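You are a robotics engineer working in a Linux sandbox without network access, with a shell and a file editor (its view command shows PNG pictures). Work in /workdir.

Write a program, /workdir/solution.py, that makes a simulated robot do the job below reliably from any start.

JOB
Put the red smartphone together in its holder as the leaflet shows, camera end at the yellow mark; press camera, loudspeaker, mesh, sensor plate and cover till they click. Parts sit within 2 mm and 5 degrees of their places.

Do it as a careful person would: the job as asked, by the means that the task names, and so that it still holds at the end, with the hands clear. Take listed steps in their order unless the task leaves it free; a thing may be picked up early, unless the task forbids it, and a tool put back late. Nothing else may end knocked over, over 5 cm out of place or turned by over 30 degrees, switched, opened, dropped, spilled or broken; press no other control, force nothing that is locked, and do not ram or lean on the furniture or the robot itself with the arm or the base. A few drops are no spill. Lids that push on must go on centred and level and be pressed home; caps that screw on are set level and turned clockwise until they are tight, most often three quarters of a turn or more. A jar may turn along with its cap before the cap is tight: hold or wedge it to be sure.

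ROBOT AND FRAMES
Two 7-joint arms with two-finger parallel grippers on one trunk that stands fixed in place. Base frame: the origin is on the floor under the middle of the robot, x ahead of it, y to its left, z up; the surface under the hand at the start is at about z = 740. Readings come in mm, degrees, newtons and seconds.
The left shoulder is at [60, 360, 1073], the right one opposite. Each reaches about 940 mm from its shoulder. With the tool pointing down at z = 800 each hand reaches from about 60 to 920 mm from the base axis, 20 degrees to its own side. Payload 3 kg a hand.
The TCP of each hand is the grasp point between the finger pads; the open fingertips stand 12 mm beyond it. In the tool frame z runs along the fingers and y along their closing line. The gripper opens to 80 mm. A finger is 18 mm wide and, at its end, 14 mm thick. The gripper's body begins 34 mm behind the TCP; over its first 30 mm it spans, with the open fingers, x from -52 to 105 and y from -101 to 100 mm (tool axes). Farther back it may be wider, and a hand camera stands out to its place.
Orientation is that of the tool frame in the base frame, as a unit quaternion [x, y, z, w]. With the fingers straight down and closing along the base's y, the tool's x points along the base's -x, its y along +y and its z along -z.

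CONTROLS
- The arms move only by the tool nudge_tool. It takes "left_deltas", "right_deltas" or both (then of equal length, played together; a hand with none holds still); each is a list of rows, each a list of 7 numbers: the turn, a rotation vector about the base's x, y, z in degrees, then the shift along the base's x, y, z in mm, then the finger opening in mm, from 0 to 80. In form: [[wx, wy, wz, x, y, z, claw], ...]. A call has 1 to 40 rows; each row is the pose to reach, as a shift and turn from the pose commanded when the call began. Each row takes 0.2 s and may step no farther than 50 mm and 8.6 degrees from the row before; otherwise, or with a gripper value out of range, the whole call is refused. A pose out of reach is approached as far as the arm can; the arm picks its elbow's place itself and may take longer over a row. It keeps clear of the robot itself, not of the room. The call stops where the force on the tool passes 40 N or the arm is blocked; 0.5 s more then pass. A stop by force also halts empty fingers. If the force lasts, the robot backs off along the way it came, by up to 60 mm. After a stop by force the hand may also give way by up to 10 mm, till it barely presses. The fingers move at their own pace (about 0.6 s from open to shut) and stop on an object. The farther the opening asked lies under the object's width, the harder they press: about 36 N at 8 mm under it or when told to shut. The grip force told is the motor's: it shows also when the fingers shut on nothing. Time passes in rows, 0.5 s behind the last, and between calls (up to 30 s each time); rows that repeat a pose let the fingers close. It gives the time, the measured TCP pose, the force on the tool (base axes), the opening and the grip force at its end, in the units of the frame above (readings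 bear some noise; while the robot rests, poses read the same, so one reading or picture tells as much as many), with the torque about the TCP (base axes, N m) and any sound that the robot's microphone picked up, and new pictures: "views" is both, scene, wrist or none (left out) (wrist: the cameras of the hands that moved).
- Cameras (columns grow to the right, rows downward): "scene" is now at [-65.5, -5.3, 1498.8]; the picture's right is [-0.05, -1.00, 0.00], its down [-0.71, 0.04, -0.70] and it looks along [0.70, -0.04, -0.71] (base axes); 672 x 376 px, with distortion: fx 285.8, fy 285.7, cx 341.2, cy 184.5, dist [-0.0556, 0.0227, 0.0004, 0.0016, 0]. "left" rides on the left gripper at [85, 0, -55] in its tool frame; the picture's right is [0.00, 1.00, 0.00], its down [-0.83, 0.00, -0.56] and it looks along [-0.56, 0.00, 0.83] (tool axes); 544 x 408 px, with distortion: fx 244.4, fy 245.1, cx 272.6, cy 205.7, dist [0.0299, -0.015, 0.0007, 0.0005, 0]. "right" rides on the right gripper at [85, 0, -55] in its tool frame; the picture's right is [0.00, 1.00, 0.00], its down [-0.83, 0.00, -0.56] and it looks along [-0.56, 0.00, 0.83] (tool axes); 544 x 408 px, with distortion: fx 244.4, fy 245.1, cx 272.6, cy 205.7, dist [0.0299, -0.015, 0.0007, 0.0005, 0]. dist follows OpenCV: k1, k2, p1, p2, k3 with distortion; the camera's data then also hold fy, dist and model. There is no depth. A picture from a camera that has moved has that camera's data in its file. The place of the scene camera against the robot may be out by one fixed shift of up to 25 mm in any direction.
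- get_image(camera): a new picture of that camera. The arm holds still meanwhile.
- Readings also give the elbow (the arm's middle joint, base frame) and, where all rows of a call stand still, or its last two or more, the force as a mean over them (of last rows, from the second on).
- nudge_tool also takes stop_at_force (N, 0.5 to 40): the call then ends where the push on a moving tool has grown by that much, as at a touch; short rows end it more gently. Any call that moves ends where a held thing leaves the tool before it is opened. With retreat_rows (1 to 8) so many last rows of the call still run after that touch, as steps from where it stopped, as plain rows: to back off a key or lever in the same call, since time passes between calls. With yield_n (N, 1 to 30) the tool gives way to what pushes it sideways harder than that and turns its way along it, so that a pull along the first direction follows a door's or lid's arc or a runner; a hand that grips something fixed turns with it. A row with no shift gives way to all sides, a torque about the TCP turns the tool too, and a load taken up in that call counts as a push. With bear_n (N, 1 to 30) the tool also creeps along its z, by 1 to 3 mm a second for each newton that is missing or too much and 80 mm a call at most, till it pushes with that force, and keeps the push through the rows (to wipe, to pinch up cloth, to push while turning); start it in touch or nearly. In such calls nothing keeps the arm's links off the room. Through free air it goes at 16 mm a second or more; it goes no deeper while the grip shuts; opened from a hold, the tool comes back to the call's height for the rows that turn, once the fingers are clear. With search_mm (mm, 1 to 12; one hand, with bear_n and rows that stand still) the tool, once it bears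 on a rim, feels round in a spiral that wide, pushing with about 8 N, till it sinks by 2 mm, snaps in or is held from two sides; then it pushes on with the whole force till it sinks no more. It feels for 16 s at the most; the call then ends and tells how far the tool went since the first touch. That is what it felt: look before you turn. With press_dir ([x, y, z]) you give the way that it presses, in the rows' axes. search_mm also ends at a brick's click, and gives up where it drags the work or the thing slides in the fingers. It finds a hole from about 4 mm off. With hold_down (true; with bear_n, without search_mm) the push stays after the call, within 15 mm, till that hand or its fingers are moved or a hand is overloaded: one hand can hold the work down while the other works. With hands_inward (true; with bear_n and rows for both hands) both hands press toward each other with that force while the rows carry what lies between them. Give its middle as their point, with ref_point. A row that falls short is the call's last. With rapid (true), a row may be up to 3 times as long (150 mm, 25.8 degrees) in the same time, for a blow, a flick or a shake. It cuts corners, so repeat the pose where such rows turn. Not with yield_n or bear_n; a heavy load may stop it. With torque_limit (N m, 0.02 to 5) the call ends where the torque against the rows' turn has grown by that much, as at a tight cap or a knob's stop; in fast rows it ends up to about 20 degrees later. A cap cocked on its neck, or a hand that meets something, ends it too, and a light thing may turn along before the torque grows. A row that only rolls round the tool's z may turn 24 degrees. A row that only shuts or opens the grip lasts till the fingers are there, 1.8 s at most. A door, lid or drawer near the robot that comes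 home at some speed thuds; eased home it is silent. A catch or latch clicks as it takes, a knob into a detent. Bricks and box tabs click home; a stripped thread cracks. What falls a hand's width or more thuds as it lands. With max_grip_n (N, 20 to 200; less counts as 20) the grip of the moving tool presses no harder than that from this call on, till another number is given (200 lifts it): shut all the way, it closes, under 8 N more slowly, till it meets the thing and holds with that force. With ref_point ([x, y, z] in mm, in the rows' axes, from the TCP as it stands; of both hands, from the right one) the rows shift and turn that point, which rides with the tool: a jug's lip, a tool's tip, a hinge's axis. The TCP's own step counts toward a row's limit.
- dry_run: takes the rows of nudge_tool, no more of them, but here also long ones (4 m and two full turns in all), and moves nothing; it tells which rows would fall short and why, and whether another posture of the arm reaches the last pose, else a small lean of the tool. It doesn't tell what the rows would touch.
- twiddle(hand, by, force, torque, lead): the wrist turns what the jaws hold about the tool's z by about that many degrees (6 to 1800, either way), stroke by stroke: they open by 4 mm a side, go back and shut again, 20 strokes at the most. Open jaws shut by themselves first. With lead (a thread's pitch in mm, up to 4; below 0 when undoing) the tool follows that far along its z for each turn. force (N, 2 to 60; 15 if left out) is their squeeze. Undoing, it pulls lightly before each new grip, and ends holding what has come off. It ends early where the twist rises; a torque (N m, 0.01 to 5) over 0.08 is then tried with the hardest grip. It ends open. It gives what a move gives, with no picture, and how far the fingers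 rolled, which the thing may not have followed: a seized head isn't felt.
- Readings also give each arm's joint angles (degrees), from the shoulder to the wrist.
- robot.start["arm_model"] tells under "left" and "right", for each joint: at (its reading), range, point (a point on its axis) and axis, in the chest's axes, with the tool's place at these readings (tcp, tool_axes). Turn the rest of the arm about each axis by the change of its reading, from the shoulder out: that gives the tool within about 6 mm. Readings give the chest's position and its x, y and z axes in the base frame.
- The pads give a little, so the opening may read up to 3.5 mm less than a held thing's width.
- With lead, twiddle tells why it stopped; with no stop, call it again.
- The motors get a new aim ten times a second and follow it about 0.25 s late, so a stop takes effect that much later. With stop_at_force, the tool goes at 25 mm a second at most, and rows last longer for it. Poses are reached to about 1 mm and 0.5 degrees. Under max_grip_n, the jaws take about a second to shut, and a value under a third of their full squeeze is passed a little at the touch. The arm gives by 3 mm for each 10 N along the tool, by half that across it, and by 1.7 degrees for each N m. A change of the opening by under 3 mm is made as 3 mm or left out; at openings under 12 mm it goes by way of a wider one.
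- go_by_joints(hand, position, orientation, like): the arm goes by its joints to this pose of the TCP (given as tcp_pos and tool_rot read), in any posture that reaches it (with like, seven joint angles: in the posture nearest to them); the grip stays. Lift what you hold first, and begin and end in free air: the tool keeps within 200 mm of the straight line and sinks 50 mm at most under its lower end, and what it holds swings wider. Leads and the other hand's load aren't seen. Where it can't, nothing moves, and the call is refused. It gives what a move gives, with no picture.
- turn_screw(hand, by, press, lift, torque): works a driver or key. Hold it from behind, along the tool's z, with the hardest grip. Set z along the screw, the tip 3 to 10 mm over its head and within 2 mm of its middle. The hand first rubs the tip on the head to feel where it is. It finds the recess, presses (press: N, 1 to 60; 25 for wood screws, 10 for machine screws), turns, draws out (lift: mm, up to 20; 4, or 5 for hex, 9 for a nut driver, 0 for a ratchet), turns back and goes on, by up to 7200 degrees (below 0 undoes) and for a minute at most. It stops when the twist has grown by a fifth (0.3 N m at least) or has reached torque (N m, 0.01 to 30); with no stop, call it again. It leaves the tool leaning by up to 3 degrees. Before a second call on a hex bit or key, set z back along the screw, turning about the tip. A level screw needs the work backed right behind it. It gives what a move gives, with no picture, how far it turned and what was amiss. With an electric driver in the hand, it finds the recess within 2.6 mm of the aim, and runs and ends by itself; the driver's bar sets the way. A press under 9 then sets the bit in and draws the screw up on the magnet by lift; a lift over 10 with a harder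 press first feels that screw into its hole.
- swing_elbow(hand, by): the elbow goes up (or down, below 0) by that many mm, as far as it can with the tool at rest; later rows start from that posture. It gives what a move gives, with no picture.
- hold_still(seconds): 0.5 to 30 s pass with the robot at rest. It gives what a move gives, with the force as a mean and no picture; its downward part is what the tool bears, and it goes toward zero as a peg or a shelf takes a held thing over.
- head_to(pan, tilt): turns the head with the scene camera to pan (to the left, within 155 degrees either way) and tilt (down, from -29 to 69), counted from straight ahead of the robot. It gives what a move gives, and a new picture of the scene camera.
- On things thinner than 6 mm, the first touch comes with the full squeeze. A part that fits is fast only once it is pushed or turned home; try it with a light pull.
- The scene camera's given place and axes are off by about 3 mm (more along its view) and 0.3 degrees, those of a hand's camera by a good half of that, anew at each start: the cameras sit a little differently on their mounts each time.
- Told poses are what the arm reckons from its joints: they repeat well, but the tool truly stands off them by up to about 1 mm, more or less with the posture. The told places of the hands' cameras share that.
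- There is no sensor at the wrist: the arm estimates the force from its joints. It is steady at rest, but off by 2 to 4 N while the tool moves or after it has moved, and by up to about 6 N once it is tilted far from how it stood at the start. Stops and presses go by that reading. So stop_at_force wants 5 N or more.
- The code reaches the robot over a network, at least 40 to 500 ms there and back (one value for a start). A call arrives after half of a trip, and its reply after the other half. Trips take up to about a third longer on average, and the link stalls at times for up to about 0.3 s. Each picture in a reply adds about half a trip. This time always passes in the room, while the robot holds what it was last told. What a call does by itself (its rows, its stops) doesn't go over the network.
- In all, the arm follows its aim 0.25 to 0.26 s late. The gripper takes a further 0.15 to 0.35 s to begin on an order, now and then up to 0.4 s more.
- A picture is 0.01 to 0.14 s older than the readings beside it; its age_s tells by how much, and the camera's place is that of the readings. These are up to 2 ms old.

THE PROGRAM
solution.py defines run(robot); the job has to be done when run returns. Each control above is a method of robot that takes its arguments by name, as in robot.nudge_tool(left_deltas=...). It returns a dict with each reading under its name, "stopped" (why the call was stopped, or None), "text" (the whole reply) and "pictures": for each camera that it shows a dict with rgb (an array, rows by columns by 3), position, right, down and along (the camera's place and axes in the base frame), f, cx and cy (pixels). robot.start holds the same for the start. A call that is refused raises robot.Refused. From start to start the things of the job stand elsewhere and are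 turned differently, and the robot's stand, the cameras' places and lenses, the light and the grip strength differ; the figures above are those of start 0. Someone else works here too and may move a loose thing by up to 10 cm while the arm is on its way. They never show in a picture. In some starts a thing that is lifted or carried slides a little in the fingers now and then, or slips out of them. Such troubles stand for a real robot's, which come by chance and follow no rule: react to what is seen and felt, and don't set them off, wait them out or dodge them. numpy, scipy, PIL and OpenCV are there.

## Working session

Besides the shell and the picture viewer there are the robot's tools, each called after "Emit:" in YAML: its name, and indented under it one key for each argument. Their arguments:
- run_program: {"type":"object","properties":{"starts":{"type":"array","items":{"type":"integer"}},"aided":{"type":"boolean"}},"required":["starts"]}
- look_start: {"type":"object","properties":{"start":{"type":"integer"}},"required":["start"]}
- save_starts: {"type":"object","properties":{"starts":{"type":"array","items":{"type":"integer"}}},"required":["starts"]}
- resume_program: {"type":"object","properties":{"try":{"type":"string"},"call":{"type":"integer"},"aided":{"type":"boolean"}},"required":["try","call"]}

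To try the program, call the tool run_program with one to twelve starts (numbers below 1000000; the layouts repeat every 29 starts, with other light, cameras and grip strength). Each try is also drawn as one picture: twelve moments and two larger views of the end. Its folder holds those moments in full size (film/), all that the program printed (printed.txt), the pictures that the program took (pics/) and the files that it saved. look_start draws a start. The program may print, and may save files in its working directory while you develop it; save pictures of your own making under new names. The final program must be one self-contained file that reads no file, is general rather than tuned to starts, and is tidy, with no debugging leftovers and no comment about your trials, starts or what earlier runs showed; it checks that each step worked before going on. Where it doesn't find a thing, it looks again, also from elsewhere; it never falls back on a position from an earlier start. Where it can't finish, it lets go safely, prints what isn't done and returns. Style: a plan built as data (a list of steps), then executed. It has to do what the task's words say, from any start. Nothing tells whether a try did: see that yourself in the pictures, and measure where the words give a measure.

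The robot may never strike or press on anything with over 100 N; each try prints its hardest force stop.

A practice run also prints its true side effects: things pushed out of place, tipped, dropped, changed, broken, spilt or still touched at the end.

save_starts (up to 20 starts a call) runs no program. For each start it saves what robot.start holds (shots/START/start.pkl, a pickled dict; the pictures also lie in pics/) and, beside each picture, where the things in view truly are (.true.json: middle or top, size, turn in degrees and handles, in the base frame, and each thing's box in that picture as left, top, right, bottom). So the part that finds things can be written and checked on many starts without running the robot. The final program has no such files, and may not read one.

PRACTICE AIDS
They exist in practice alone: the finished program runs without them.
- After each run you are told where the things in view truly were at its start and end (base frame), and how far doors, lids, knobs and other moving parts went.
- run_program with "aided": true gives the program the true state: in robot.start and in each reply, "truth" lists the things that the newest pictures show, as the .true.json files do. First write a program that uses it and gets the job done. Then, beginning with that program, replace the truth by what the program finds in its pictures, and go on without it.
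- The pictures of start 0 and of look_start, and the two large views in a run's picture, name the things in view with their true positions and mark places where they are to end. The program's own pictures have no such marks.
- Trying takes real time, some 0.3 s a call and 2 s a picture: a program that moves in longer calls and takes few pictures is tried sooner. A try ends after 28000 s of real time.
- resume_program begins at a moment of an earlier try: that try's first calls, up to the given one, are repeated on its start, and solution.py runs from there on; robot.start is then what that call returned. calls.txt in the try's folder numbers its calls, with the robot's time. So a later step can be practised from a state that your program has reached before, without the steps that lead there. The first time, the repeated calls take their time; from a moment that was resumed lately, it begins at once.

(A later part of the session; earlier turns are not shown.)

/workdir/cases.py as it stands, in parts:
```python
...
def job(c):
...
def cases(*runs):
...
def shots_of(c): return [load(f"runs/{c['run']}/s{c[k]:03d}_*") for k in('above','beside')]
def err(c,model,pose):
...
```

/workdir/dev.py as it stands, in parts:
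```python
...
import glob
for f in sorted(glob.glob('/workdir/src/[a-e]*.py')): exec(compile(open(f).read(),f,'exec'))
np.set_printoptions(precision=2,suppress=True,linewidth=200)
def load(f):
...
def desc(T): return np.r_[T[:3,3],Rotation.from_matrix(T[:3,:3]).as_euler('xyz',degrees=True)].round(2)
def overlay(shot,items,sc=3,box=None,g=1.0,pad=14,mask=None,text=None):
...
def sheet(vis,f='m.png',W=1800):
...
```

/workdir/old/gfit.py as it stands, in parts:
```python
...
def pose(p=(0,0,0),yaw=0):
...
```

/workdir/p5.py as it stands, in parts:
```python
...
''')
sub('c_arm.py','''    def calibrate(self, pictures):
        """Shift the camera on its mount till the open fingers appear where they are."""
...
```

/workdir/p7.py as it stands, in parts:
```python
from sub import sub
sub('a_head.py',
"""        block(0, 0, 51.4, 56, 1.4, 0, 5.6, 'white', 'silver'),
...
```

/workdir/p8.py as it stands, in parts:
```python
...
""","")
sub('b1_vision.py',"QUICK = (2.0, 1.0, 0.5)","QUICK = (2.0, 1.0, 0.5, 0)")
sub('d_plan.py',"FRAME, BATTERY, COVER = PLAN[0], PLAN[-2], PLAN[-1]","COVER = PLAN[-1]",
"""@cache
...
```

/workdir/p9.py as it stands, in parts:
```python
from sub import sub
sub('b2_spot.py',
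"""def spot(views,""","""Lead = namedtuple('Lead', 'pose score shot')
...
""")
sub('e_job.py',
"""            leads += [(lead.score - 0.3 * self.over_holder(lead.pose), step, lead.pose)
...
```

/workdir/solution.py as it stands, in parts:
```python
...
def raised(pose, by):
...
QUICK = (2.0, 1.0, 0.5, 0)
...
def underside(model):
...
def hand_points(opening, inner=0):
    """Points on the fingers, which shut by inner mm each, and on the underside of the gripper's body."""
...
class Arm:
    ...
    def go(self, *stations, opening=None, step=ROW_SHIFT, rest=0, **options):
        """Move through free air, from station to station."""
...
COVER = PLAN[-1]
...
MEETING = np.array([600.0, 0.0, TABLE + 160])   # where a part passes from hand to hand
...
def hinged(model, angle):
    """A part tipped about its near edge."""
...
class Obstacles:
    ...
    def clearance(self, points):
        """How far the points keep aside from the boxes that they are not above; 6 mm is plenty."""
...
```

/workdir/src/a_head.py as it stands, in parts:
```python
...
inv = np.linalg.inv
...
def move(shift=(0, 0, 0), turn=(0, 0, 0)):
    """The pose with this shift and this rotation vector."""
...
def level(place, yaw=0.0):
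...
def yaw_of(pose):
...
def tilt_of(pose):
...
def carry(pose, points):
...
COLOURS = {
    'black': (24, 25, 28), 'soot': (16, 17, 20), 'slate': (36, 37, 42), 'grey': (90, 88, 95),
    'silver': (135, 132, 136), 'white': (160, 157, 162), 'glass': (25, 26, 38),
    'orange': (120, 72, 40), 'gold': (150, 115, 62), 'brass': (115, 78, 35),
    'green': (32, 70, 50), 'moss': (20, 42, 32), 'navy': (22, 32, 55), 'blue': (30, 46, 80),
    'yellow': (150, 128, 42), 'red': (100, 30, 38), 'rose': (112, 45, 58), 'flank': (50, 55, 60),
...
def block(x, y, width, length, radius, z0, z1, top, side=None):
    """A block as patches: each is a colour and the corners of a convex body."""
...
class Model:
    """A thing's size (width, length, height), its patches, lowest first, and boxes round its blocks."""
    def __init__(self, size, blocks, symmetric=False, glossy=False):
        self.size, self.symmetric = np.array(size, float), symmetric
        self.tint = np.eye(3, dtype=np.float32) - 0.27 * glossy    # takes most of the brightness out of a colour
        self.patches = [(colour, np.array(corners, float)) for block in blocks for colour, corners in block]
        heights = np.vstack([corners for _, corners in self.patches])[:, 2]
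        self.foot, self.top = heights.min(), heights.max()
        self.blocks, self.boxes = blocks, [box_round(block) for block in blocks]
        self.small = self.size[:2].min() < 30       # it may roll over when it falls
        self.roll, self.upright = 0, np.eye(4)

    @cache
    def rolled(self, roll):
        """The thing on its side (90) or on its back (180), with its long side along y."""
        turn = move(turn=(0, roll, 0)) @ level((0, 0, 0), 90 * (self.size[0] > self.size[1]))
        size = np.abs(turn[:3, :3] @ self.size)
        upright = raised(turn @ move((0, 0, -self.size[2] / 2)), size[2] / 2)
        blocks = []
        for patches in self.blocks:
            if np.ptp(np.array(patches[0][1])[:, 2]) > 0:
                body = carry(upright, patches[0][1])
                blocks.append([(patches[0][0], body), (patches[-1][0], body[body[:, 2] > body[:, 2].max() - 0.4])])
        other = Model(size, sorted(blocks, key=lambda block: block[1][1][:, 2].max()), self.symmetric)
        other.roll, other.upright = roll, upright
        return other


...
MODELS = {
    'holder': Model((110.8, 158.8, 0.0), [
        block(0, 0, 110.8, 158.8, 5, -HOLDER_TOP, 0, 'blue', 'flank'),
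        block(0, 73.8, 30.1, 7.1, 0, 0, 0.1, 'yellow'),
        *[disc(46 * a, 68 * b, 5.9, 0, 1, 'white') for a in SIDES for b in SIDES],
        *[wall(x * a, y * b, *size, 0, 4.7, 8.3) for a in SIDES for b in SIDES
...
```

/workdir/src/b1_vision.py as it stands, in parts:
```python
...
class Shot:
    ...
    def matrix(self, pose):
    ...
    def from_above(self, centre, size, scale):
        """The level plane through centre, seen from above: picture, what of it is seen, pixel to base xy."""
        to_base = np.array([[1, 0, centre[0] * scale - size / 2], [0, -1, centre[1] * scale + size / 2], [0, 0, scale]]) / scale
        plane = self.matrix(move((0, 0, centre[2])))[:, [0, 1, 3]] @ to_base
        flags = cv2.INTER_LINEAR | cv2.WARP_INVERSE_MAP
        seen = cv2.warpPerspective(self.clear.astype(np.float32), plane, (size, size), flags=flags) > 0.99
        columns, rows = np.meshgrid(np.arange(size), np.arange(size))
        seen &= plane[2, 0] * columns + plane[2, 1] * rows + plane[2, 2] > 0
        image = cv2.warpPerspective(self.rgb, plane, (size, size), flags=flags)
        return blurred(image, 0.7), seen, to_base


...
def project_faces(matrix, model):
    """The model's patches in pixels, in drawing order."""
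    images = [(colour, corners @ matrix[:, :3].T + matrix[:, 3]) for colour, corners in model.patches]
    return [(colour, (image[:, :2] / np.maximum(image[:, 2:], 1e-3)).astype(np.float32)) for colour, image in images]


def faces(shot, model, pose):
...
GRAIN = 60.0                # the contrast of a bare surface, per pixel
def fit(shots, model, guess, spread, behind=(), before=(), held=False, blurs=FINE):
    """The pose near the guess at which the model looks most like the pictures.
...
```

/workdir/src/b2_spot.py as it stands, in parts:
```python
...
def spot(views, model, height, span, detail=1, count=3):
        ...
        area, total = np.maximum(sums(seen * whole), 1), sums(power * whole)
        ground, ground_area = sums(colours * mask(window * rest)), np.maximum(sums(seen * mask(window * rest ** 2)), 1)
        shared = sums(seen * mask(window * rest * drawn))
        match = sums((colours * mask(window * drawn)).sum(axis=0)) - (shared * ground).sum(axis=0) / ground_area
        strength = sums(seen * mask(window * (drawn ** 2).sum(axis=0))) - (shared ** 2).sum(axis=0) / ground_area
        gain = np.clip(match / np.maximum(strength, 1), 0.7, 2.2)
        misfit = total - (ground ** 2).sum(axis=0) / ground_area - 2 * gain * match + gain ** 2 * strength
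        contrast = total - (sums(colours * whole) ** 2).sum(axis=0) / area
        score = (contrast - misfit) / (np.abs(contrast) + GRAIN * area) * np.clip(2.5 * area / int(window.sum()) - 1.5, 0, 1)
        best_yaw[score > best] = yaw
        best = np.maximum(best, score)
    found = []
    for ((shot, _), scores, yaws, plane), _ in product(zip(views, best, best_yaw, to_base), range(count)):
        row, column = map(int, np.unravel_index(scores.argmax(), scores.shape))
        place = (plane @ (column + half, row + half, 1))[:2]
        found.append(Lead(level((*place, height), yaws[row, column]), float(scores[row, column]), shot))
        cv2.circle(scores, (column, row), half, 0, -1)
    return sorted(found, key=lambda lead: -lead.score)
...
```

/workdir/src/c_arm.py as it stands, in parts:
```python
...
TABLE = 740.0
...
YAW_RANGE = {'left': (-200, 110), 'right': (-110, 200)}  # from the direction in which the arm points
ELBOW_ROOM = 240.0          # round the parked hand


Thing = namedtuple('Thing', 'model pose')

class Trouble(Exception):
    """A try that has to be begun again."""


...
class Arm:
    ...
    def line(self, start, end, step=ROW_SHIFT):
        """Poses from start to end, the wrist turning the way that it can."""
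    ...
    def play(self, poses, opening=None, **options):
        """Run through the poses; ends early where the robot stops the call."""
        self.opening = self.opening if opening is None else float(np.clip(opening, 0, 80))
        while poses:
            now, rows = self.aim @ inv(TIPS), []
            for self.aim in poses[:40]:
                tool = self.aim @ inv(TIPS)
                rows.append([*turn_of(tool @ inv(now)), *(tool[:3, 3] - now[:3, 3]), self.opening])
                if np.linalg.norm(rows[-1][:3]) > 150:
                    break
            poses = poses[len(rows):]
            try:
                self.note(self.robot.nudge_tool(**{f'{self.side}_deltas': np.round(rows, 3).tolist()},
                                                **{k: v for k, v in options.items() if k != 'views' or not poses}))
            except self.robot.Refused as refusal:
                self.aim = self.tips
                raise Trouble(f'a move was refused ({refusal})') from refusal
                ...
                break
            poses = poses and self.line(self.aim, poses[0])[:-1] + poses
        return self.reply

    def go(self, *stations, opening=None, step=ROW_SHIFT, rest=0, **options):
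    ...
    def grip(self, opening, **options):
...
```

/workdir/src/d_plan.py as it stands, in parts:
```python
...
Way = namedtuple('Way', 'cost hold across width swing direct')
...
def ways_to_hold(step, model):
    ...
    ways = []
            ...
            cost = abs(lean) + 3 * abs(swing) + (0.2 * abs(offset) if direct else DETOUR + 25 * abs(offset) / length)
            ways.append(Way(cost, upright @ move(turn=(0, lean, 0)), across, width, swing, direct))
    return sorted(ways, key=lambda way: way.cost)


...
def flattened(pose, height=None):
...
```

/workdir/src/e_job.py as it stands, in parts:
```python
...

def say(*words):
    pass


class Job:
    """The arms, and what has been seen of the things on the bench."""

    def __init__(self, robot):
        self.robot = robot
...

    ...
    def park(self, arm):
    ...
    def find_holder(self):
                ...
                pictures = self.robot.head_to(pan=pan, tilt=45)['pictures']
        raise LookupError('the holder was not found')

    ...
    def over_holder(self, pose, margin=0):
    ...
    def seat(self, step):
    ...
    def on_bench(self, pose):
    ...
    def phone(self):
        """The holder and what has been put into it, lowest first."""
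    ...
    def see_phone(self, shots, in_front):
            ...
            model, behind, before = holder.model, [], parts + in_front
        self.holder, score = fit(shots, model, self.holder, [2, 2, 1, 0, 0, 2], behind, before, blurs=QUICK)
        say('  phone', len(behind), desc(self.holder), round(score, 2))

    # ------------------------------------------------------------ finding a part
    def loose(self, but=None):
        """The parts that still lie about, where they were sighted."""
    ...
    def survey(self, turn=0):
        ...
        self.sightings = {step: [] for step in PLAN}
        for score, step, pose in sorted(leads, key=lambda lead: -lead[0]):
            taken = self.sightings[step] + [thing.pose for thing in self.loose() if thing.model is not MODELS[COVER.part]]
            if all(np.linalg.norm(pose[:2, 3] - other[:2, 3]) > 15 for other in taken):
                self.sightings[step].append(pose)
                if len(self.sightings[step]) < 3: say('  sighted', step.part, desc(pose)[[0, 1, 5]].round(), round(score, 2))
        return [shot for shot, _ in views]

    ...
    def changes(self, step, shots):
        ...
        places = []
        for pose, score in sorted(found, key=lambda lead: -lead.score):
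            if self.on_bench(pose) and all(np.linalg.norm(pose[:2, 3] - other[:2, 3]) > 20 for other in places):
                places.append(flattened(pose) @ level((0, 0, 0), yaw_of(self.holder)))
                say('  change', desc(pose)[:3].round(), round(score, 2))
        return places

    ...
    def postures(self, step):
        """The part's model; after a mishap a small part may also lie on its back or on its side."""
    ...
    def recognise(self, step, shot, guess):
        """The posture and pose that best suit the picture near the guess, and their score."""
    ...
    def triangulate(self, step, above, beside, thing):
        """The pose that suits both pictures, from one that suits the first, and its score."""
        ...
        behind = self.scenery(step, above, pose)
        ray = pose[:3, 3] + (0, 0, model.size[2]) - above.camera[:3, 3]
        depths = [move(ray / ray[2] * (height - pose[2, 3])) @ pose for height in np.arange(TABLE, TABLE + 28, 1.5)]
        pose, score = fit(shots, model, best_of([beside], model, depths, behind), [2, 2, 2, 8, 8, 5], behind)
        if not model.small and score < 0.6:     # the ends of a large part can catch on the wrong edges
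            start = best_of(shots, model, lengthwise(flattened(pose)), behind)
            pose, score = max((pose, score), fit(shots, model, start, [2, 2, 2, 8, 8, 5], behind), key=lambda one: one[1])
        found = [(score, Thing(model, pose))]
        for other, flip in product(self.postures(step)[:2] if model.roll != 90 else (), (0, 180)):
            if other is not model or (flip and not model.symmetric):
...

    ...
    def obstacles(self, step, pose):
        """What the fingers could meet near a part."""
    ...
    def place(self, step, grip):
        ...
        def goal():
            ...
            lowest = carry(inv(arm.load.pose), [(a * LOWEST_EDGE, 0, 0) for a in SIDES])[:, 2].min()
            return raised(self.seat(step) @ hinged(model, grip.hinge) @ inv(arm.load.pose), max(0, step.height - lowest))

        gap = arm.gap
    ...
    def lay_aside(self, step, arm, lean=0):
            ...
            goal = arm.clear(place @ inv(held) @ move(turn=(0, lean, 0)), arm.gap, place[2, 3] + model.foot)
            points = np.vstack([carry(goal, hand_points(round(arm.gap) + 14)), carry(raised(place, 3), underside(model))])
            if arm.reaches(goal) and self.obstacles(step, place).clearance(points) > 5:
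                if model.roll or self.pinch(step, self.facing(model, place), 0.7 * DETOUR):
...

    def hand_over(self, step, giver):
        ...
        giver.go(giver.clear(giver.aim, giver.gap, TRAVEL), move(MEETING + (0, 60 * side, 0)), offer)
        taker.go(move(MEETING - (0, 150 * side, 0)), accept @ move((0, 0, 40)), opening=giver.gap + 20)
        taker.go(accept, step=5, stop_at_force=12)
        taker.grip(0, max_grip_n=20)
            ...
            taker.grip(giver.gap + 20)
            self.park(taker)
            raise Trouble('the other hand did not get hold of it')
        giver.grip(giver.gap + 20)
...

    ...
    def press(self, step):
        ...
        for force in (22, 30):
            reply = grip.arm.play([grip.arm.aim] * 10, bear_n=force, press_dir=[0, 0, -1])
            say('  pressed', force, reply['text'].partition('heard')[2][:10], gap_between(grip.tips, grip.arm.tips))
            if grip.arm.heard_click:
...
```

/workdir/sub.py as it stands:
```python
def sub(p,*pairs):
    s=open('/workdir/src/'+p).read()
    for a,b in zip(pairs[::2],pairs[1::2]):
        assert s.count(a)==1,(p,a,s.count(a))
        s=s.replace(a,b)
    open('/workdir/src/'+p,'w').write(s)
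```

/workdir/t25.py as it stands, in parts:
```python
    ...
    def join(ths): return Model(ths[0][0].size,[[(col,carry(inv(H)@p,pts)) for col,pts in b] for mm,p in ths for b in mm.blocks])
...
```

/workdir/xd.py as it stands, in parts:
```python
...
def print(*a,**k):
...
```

View /workdir/m.png

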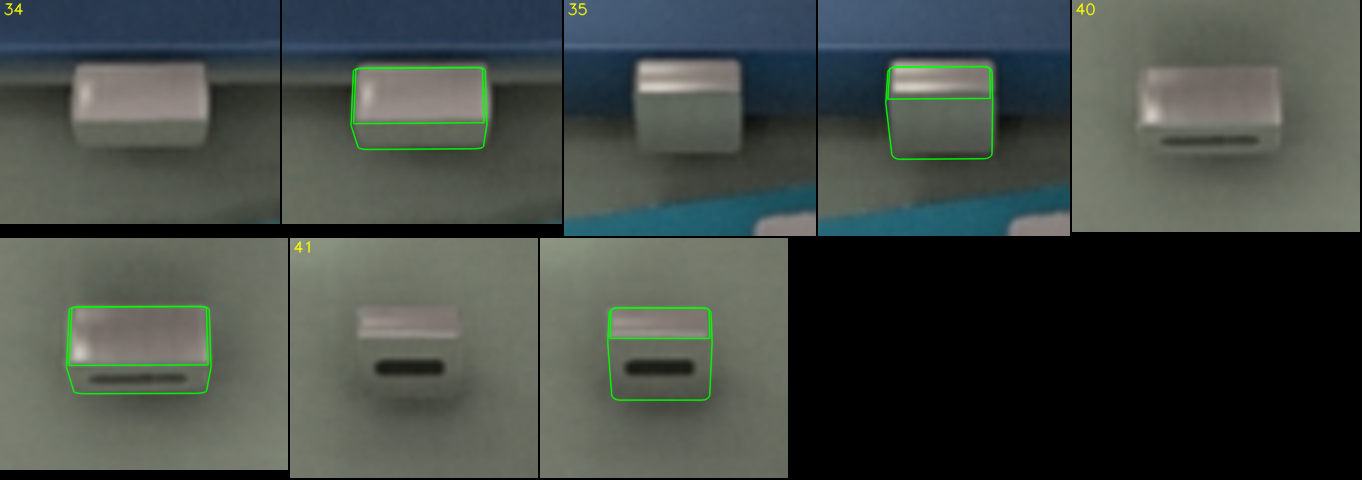

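```bash
cd /workdir && cat > t30.py <<'EOF'
from cases import *
C=[c for c in cases('02','030') if c['roll']==90 and 70<c['truth'][2]<110 and np.abs(c['pose'][:2,3]-c['truth'][0][:2]).max()<8]
for c in C[int(sys.argv[1])::2]:
    if not glob.glob(f"runs/{c['run']}/s{c['above']:03d}_*"): continue
    J,step=job(c);J.upset.add(step);a,b=shots_of(c);m=MODELS[c['part']]
    s1,t=J.recognise(step,a,Thing(m,flattened(c['pose'])))
    s,t=J.triangulate(step,a,b,t)
    print(c['run'],c['part'],c['above'],f'{s1:.2f} {s:.2f}',t.model.roll,err(c,t.model,t.pose).round(1),round(tilt_of(t.pose)),'face to cam' if (inv(t.pose)@b.camera)[0,3]>0 else 'away',flush=True)
EOF
(python t30.py 0 & python t30.py 1; wait) | sort > before.txt
cat > p10.py <<'EOF'
from sub import sub
sub('a_head.py',
"""        self.roll, self.upright = 0, np.eye(4)
""","""        self.roll, self.upright, self.markings = 0, np.eye(4), []
""",
"""        other = Model(size, sorted(blocks, key=lambda block: block[1][1][:, 2].max()), self.symmetric)
        other.roll, other.upright = roll, upright
""","""        other = Model(size, sorted(blocks, key=lambda block: block[1][1][:, 2].max()), self.symmetric and roll == 180)
        other.roll, other.upright = roll, upright
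        other.markings = [(colour, carry(upright, corners)) for colour, corners in self.patches[2:]
                          if roll == 90 and np.ptp(corners[:, 2]) == 0]
""")
sub('b1_vision.py',
"""    \"\"\"The model's patches in pixels, in drawing order.\"\"\"
    images = [(colour, corners @ matrix[:, :3].T + matrix[:, 3]) for colour, corners in model.patches]
    return [(colour, (image[:, :2] / np.maximum(image[:, 2:], 1e-3)).astype(np.float32)) for colour, image in images]
""",
"""    \"\"\"The model's patches in pixels, in drawing order; a marking that faces away shrinks to a point.\"\"\"
    def project(patches):
        images = [(colour, corners @ matrix[:, :3].T + matrix[:, 3]) for colour, corners in patches]
        return [(colour, np.float32(image[:, :2] / np.maximum(image[:, 2:], 1e-3))) for colour, image in images]

    return project(model.patches) + [(colour, points if cv2.contourArea(points, oriented=True) < 0 else points[:1])
                                     for colour, points in project(model.markings)]
""")
sub('e_job.py',"product(self.postures(step)[:2] if model.roll != 90 else (), (0, 180))","product([model] if model.roll == 90 else self.postures(step)[:2], (0, 180))")
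sub('d_plan.py',
"""            ways.append(Way(cost,""","""            cost += 15 * (model.roll == 90 and not flip)    # it would topple onto its face
            ways.append(Way(cost,""")
EOF
python p10.py; (python t30.py 0 & python t30.py 1; wait) | sort > after.txt; paste -d'|' <(sed 's/face to cam\|away//' before.txt) <(cut -d' ' -f4- after.txt) | sed 's/  */ /g'
```

```text
028_start71 earpiece 140 0.50 0.40 90 [-1.4 -1.1 -0.3] 3 |0.50 0.40 90 [-1.4 -1.1 -0.3] 3 away
030_start67 earpiece 34 0.66 0.70 90 [ 1.1 -0.4 -0. ] 10 |0.81 0.82 90 [ 0.1 -0.3 0.6] 1 away
030_start67 earpiece 38 0.58 0.54 90 [ 1.3 -0.3 0.6] 9 |0.63 0.52 90 [-1.1 0.7 0.3] 8 away
030_start67 earpiece 40 0.39 0.25 90 [-1.1 -0.2 -0.4] 8 |0.39 0.25 90 [-1.1 -0.2 -0.4] 8 away
```

```bash
cd /workdir && cat > t31.py <<'EOF'
from dev import *
m=MODELS['earpiece'].rolled(90);vis=[]
print(m.markings[0][1][:3],m.size)
S=[load(f'runs/030_start67/s{n:03d}_*') for n in(40,41)]
for yaw in(90,-90):
    p=level((626.4,-29.3,740),yaw)
    for sh in([S[0]],[S[1]],S):
        f=fit(sh,m,p,[2,2,2,8,8,5]);print(yaw,desc(f.pose),f.score,[len(q) for _,q in faces(sh[0],m,p)])
    for s in S: vis.append(overlay(s,[(m,f.pose)],sc=4))
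sheet(vis)
EOF
python t31.py
```

```text
[[2.5  3.25 4.25]
 [2.5  3.71 4.34]
 [2.5  4.1  4.6 ]] [ 5.  12.8 11.4]
90 [626.81 -31.71 744.38  -2.22   6.66  88.82] 0.44073596278670124 [40, 12, 1]
90 [625.51 -33.34 741.85   3.5   10.36  90.49] 0.13685984526282802 [40, 12, 1]
90 [625.93 -30.72 740.07   1.36   6.79  88.74] 0.24660406410702285 [40, 12, 1]
-90 [624.64 -29.75 743.34  -9.46   2.24 -87.62] 0.48654714648454744 [40, 12, 20]
-90 [626.3  -25.45 736.38   0.53   0.24 -89.83] 0.4490032778523809 [40, 12, 20]
-90 [626.25 -29.19 740.29  -0.35   0.71 -89.4 ] 0.46031661121903056 [40, 12, 20]
```

View /workdir/m.png

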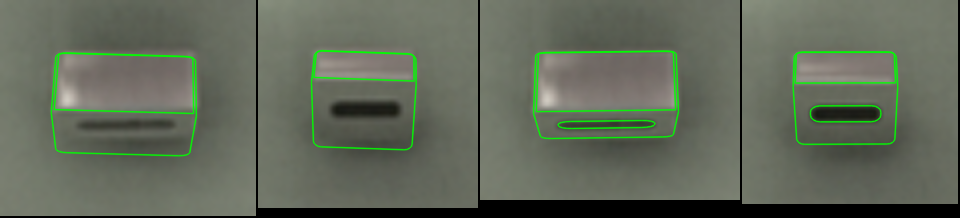

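```bash
cd /workdir && cat > p11.py <<'EOF'
from sub import sub
sub('e_job.py',"product([model] if model.roll == 90 else self.postures(step)[:2], (0, 180))","product(self.postures(step)[:2] if model.roll != 90 else (), (0, 180))",
"""        ray = pose[:3, 3] + (0, 0, model.size[2]) - above.camera[:3, 3]
        depths = [move(ray / ray[2] * (height - pose[2, 3])) @ pose for height in np.arange(TABLE, TABLE + 28, 1.5)]
""",
"""        top = carry(pose, (0, 0, model.size[2]))
        ray, starts = top - above.camera[:3, 3], [pose]
        if model.roll == 90:    # only the view from the side tells which way it faces
            starts += [level(top - (0, 0, model.size[2]), yaw_of(pose) + flip) for flip in (0, 180)]
        depths = [move(ray / ray[2] * (height - start[2, 3])) @ start
                  for start in starts for height in np.arange(TABLE, TABLE + 28, 1.5)]
""")
EOF
python p11.py; (python t30.py 0 & python t30.py 1; wait) | sort; python - <<'EOF'
import os;os.chdir('/workdir')
import sys;sys.path.insert(0,'.')
from cases import *
C=[c for c in cases('027','029','030') if c['part'] in('earpiece',) and c['score']>0.3 and c['truth'][2]<100 and np.abs(c['pose'][:2,3]-c['truth'][0][:2]).max()<4]
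for side in((50,55,60),(65,68,70),(80,80,85)):
    COLOURS['metal']=side
    m=Model((11.4, 12.8, 5.0), [block(0, 0, 11.4, 12.8, 1, 0, 5, 'silver', 'metal'),block(0, 0, 2.9, 8.9, 1.2, 5, 5, 'soot')], True)
    out=[]
    for c in C[::3]+[c for c in C if c['roll']]:
        J,step=job(c);mm=m.rolled(c['roll']) if c['roll'] else m
        out.append(max(fit(shots_of(c),mm,c['pose']@level((0,0,0),f),[2,2,2,8,8,5],J.phone() if J.over_holder(c['pose'],40) else []).score for f in(0,180)))
    print(side,np.array(out).round(2))
EOF
```

```text
028_start71 earpiece 140 0.50 0.40 90 [-1.4 -1.1 -0.3] 3 away
030_start67 earpiece 34 0.81 0.82 90 [ 0.1 -0.3  0.6] 1 away
030_start67 earpiece 38 0.63 0.53 90 [-1.1  0.7  0.4] 8 away
030_start67 earpiece 40 0.39 0.46 90 [ 0.3  0.3 -0. ] 1 face to cam
(50, 55, 60) [0.85 0.75 0.83 0.88 0.83 0.77 0.7  0.84 0.76 0.66 0.76 0.81 0.79 0.72 0.78 0.74 0.83 0.74 0.87 0.87 0.83 0.8  0.54]
(65, 68, 70) [0.85 0.76 0.83 0.87 0.82 0.77 0.69 0.84 0.76 0.64 0.74 0.78 0.75 0.7  0.76 0.71 0.79 0.71 0.86 0.86 0.8  0.79 0.52]
(80, 80, 85) [0.84 0.76 0.82 0.85 0.81 0.77 0.69 0.83 0.75 0.6  0.71 0.74 0.71 0.66 0.71 0.66 0.73 0.66 0.84 0.84 0.75 0.76 0.49]
```

```bash
cd /workdir && sed -i 's/LookupError/Impasse/g' src/e_job.py xf.py xg.py && cat > p12.py <<'EOF'
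from sub import sub
sub('c_arm.py',
'''    """A try that has to be begun again."""
''','''    """A move that went wrong; the step has to be begun again."""


class Impasse(Exception):
    """A reason why the job cannot be finished."""
''',
"""ELBOW_ROOM = 240.0          # round the parked hand


Thing""","""ELBOW_ROOM = 240.0          # round the parked hand

Thing""")
sub('e_job.py',
"""        self.holder, score = fit(shots, model, self.holder, [2, 2, 1, 0, 0, 2], behind, before, blurs=QUICK)
        say('  phone', len(behind), desc(self.holder), round(score, 2))
""","""        self.holder = fit(shots, model, self.holder, [2, 2, 1, 0, 0, 2], behind, before, blurs=QUICK).pose
        say('  phone', len(behind), desc(self.holder))
""",
"""            reply = grip.arm.play([grip.arm.aim] * 10, bear_n=force, press_dir=[0, 0, -1])
            say('  pressed', force, reply['text']""","""            grip.arm.play([grip.arm.aim] * 10, bear_n=force, press_dir=[0, 0, -1])
            say('  pressed', force, grip.arm.reply['text']""")
sub('c_arm.py',"""            poses = poses and self.line(self.aim, poses[0])[:-1] + poses
        return self.reply
""","""            poses = poses and self.line(self.aim, poses[0])[:-1] + poses
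""")
EOF
python p12.py; cat > fin.py <<'EOF'
import glob,re,ast,sys
s=''.join(open(f).read() for f in sorted(glob.glob('/workdir/src/[a-e]*.py')))
s=s.replace("def say(*words):\n    pass\n\n\n","")
s=''.join(l for l in s.splitlines(True) if not re.search(r'(^\s*|: )say\(',l))
s=re.sub(r'\n+(# -{20})',r'\n\n\n\1',s)
tree=ast.parse(s)
open(sys.argv[1] if len(sys.argv)>1 else '/workdir/solution.py','w').write(s)
for n,l in enumerate(s.split('\n'),1):
    if len(l)>120: print('long',n,len(l),l.strip()[:60])
names=[n.id for n in ast.walk(tree) if isinstance(n,ast.Name) and isinstance(n.ctx,ast.Load)]+[n.attr for n in ast.walk(tree) if isinstance(n,ast.Attribute) and isinstance(n.ctx,ast.Load)]
for n in ast.walk(tree):
    if isinstance(n,(ast.FunctionDef,ast.ClassDef)) and n.name not in names and n.name not in('run','__init__'): print('unused def',n.name)
    if isinstance(n,ast.Attribute) and isinstance(n.ctx,ast.Store) and n.attr not in names: print('unused attr',n.attr)
    if isinstance(n,ast.alias) and (n.asname or n.name) not in names: print('unused import',n.name)
    if isinstance(n,ast.FunctionDef):
        used={m.id for m in ast.walk(n) if isinstance(m,ast.Name) and isinstance(m.ctx,ast.Load)}
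        for v in {m.id for m in ast.walk(n) if isinstance(m,ast.Name) and isinstance(m.ctx,ast.Store)}|{a.arg for a in n.args.args}:
            if v not in used and v not in('_','self'): print('unused local',n.name,v)
for n in tree.body:
    if isinstance(n,ast.Assign):
        for m in ast.walk(n.targets[0]):
            if isinstance(m,ast.Name) and m.id not in names: print('unused const',m.id)
print(len(s.split('\n')),'lines')
EOF
python fin.py /tmp/final.py; python -m pyflakes --version; python -m pycodestyle --version; grep -n "\.play(" src/*.py | grep "=.*\.play\|return.*play"
```

```text
long 292 128 to_base = np.array([[1, 0, centre[0] * scale - size / 2], [0
long 506 125 score = (contrast - misfit) / (np.abs(contrast) + GRAIN * ar
long 1015 122 taken = self.sightings[step] + [thing.pose for thing in self
long 1154 122 pose, score = max((pose, score), fit(shots, model, start, [2
long 1298 121 return raised(self.seat(step) @ hinged(model, grip.hinge) @ 
long 1323 122 points = np.vstack([carry(goal, hand_points(round(arm.gap) +
unused local changes score
1461 lines
python3.13: No module named pyflakes
python3.13: No module named pycodestyle
```

```bash
cd /workdir && cat > p13.py <<'EOF'
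from sub import sub
sub('b1_vision.py',
"""        to_base = np.array([[1, 0, centre[0] * scale - size / 2], [0, -1, centre[1] * scale + size / 2], [0, 0, scale]]) / scale
""","""        half = size / 2 / scale
        to_base = np.array([[1 / scale, 0, centre[0] - half], [0, -1 / scale, centre[1] + half], [0, 0, 1]])
""")
sub('b2_spot.py',
"""        score = (contrast - misfit) / (np.abs(contrast) + GRAIN * area) * np.clip(2.5 * area / int(window.sum()) - 1.5, 0, 1)
""","""        in_view = np.clip(2.5 * area / int(window.sum()) - 1.5, 0, 1)
        score = in_view * (contrast - misfit) / (np.abs(contrast) + GRAIN * area)
""")
sub('e_job.py',
"""            taken = self.sightings[step] + [thing.pose for thing in self.loose() if thing.model is not MODELS[COVER.part]]
""","""            taken = self.sightings[step] + [thing.pose for thing in self.loose(but=COVER)]
""",
"""            pose, score = max((pose, score), fit(shots, model, start, [2, 2, 2, 8, 8, 5], behind), key=lambda one: one[1])
""","""            other = fit(shots, model, start, [2, 2, 2, 8, 8, 5], behind)
            pose, score = other if other.score > score else (pose, score)
""",
"""            return raised(self.seat(step) @ hinged(model, grip.hinge) @ inv(arm.load.pose), max(0, step.height - lowest))
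""","""            tips = self.seat(step) @ hinged(model, grip.hinge) @ inv(arm.load.pose)
            return raised(tips, max(0, step.height - lowest))
""",
"""            points = np.vstack([carry(goal, hand_points(round(arm.gap) + 14)), carry(raised(place, 3), underside(model))])
""","""            hand, part = carry(goal, hand_points(round(arm.gap) + 14)), carry(raised(place, 3), underside(model))
""",
"""self.obstacles(step, place).clearance(points) > 5:""","""self.obstacles(step, place).clearance(np.vstack([hand, part])) > 5:""",
"""        taker.go(move(MEETING - (0, 150 * side, 0)), accept @ move((0, 0, 40)), opening=giver.gap + 20)
""","""        approach = [move(MEETING - (0, 150 * side, 0)), accept @ move((0, 0, 40))]
        taker.go(*approach, opening=giver.gap + 20)
""",
"""            self.park(taker)
            raise""","""            taker.go(*reversed(approach), taker.rest)
            raise""",
"""        for pose, score in sorted(found, key=lambda lead: -lead.score):
            if self.on_bench(pose) and all(np.linalg.norm(pose[:2, 3] - other[:2, 3]) > 20 for other in places):
                places.append(flattened(pose) @ level((0, 0, 0), yaw_of(self.holder)))
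                say('  change', desc(pose)[:3].round(), round(score, 2))
""","""        for pose, _ in sorted(found, key=lambda lead: -lead.score):
            if self.on_bench(pose) and all(np.linalg.norm(pose[:2, 3] - other[:2, 3]) > 20 for other in places):
                places.append(level(pose[:3, 3], yaw_of(self.holder)))
                say('  change', desc(pose)[:3].round(), round(_, 2))
""",
"""        for score, step, pose in sorted(leads,""","""        for _, step, pose in sorted(leads,""",
"""desc(pose)[[0, 1, 5]].round(), round(score, 2))""","""desc(pose)[[0, 1, 5]].round(), round(_, 2))""")
EOF
python p13.py; python fin.py; sed -n '/^# -* the job/,/def scenery/p' solution.py
```

```text
1466 lines
# ---------------------------------------------------------------- the job

class Job:
    """The arms, and what has been seen of the things on the bench."""

    def __init__(self, robot):
        self.robot = robot
        self.arms = [Arm(robot, 'left'), Arm(robot, 'right')]
        self.arm = self.arms[0]     # the arm at work; the other one is parked
        self.holder = None          # the pose of the holder, and of the phone in it
        self.seated = set()         # the steps that are done
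        self.upset = set()          # the steps whose part has had a mishap
        self.first_shots = []       # the bench as it was laid out
        self.sightings = {}         # for each step its part's likely places in the last survey
        self.last_seen = {}
        self.stands = {}            # the blocks on which the parts were laid out
        self.firm_stands = set()    # those of them that were measured closely
        self.failed = []            # moves that did not work on the part as it lies

    # ------------------------------------------------------------ moving

    def park(self, arm):
        self.travel(arm, arm.rest, height=TABLE + 70)

    def by_turns(self):
        return sorted(self.arms, key=lambda arm: arm is not self.arm)

    def travel(self, arm, tips, opening=None, height=None, **options):
        """Up, over and down; a wide turn is made well away from the leaflet."""
        if arm is not self.arm:
            self.park(self.arm)
            self.arm = arm
        way, stations = gap_between(arm.aim, tips), [arm.aim, tips]
        turning = np.linalg.norm(way[3:]) > 30
        if turning:
            back = self.holder[:3, 1]
            stations[1:1] = [arm.drawn_in(move(-back * max(0, (pose[:3, 3] - self.holder[:3, 3]) @ back - 40)) @ pose)
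                             for pose in stations]
        height = height or (TRAVEL if turning or np.linalg.norm(way[:3]) > 80 else HOVER)
        span = max(arm.gap, opening or 0)
        arm.go(*[arm.clear(pose, span, height) for pose in stations], tips, opening=opening, **options)

    def look(self, arm, tips, **options):
        self.travel(arm, tips, views='wrist', **options)
        return arm.shot()

    def overhead(self, arm, tips, model, pose, opening):
        """The hand, turned as at tips, with its camera over a thing; it leans toward the shoulder where it must."""
        turn = move(turn=turn_of(tips))
        ahead = 65 - np.abs(pose[:3, :3].T @ tips[:3, 0]) @ model.size / 2
        home = np.cross([0, 0, 1], arm.shoulder - pose[:3, 3])
        for lean in range(0, 36, 3):
            view = move(pose[:3, 3], lean * home / np.linalg.norm(home)) @ turn @ move((ahead, 0, 24))
            view = arm.clear(view, opening, HOVER + 4)
            if arm.reaches(view):
                return view
        return arm.clear(raised(tips, 40), opening, HOVER)

    # ------------------------------------------------------------ the holder and the phone in it

    def find_holder(self):
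        model, height = MODELS['holder'], TABLE + HOLDER_TOP
        pictures = self.robot.start['pictures']
        for pan in (0, 25, -25, None):
            shot = Shot(pictures['scene'], told_camera(pictures['scene']))
            for lead in spot([(shot, (680, 0))], model, height, 330):
                if lead.score > 0.2 and self.confirm_holder(lead.pose):
                    return
            if pan is not None:
                self.park(self.arm)
                pictures = self.robot.head_to(pan=pan, tilt=45)['pictures']
        raise Impasse('the holder was not found')

    def confirm_holder(self, guess):
        model = MODELS['holder']
        arm = min(self.arms, key=lambda arm: np.linalg.norm(arm.shoulder - guess[:3, 3]))
        shot = self.look(arm, arm.drawn_in(level(guess[:3, 3] + (-60, 0, 130))))
        near = spot([(shot, guess[:2, 3])], model, guess[2, 3], 50, detail=3)
        if near[0].score < 0.25:
            return False
        ends = [fit([shot], model, near[0].pose @ level((0, 0, 0), flip), [5, 5, 0, 0, 0, 5], blurs=ROUGH)
                for flip in (0, 180)]
        self.holder = max(ends, key=lambda end: end.score).pose
        return True

    def calibrate(self, arm):
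        """Set the hand camera right by its own fingers, then measure the holder with it."""
        shots = [self.look(arm, level(self.holder[:3, 3] + (-back, 0.3 * arm.shoulder[1], 133)), opening=80)
                 for back in (130, 60)]
        self.see_phone(arm.calibrate(shots), [])

    def over_holder(self, pose, margin=0):
        return bool((np.abs(carry(inv(self.holder), pose[:3, 3])[:2]) < MODELS['holder'].size[:2] / 2 + margin).all())

    def seat(self, step):
        return self.holder @ move(step.seat)

    def on_bench(self, pose):
        return carry(inv(self.holder), pose[:3, 3])[1] < BACK_OF_BENCH

    def at_seat(self, step, thing):
        off = gap_between(self.seat(step), thing.pose)
        return not thing.model.roll and np.abs(off[:3]).max() < 4 and abs(off[5]) < 12

    def sits(self, step, thing):
        off = gap_between(self.seat(step), thing.pose)
        proud = off[2] + edge_lift(*thing).sum()
        return (self.at_seat(step, thing) and np.abs(off[:2]).max() < 1.4 and abs(off[5]) < 3.5
                and proud < (2.8 if step.clicks else 1.45))

    def phone(self):
        """The holder and what has been put into it, lowest first."""
        return [Thing(MODELS['holder'], self.holder)] + [
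            Thing(MODELS[step.part], self.seat(step)) for step in PLAN if step in self.seated]

    def see_phone(self, shots, in_front):
        """Measure the phone anew; where it is missing or hidden, its holder stands for it."""
        holder, *parts = self.phone()
        if parts and not any(model is MODELS[COVER.part] for model, _ in in_front):
            model, behind, before = assembled(frozenset(self.seated)), [holder], in_front
        else:
            model, behind, before = holder.model, [], parts + in_front
        self.holder = fit(shots, model, self.holder, [2, 2, 1, 0, 0, 2], behind, before, blurs=QUICK).pose

    # ------------------------------------------------------------ finding a part

    def loose(self, but=None):
        """The parts that still lie about, where they were sighted."""
        return [Thing(MODELS[step.part], self.sightings[step][0])
                for step in PLAN if step is not but and step not in self.seated and self.sightings[step]]

    def survey(self, turn=0):
        """Picture the bench from a raster of places, each turn from other ones, and look for all loose parts."""
        shift_x, shift_y, height, lean = [(0, 0, 133, 0), (-60, 60, 100, -15), (50, -50, 110, 0)][turn % 3]
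        views = []
        for arm in self.by_turns():
            for x, y in ((90, -130), (230, -130), (230, 0), (90, 0)):
                place = (-np.sign(arm.shoulder[1]) * (x + shift_x), y + shift_y, height)
                tips = arm.drawn_in(self.holder @ level(place, 90) @ move(turn=(0, lean, 0)))
                if arm.reaches(tips):
                    views.append((self.look(arm, tips, opening=80), carry(tips, (15, 0, -height))))
        leads = []
        for step in (step for step in PLAN if step not in self.seated):
            model, height = MODELS[step.part], TABLE + PLINTH_TOP * (step is not COVER)
            spotted = spot(views, model, height, 120 + model.size[1] / 2)
            for pose, score, shot in spotted:
                if score > max(0.2, 0.6 * spotted[0].score) and self.on_bench(pose):
                    pose, score = fit([shot], model, pose, [3, 3, 0, 0, 0, 8], blurs=ROUGH[2:-1])
                    leads += [(score - 0.3 * self.over_holder(pose), step, pose)] * int(score > 0.2)
        self.sightings = {step: [] for step in PLAN}
        for _, step, pose in sorted(leads, key=lambda lead: -lead[0]):
            taken = self.sightings[step] + [thing.pose for thing in self.loose(but=COVER)]
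            if all(np.linalg.norm(pose[:2, 3] - other[:2, 3]) > 15 for other in taken):
                self.sightings[step].append(pose)
        return [shot for shot, _ in views]

    def get_to_know_bench(self):
        self.first_shots = self.survey()
        for step, poses in self.sightings.items():
            if poses:
                self.last_seen[step] = Thing(MODELS[step.part], poses[0])
            if poses and step is not COVER:
                self.stands[step] = Box(poses[0], 0.8 * MODELS[step.part].size[:2] + 4)

    def changes(self, step, shots):
        """Places where something new has turned up since the first survey, the plainest first."""
        found = []
        for shot in shots:
            earlier = min(self.first_shots, key=lambda other: np.linalg.norm(other.camera - shot.camera))
            for lead in surprises(shot, earlier, self.phone() + self.loose(step), TABLE + 5):
                ray = shot.camera[:3, 3] - lead.pose[:3, 3]
                higher = move(ray / ray[2] * HOLDER_TOP) @ lead.pose
                found.append(Fit(higher, 0.7 * lead.score) if self.over_holder(higher) else lead)
        places = []
        for pose, _ in sorted(found, key=lambda lead: -lead.score):
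            if self.on_bench(pose) and all(np.linalg.norm(pose[:2, 3] - other[:2, 3]) > 20 for other in places):
                places.append(level(pose[:3, 3], yaw_of(self.holder)))
        return places

    def leads(self, step):
        """How a part may lie, the likeliest first; the bench is pictured anew when the guesses run out."""
        if step in self.last_seen:
            yield self.last_seen[step]
        self.upset.add(step)
        for turn in range(4):
            changes, sightings = self.changes(step, self.survey(turn)), self.sightings[step]
            for pose in changes[:1] + sightings[:1] + changes[1:6] + sightings[1:turn + 2] + [self.seat(step)]:
                yield Thing(MODELS[step.part], pose)

    def find(self, step):
        """The part as it lies; a small one has many look-alikes, so at first it has to match well."""
        for misses, guess in enumerate(self.leads(step)):
            least = max(0.36, 0.42 - 0.005 * misses) if guess.model.small else 0.2
            if (thing := self.examine(step, self.facing(*guess), least)):
                self.last_seen[step] = thing
                return thing
        raise Impasse(f'the {step.part} was not found')

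    def scenery(self, step, shot, place):
```

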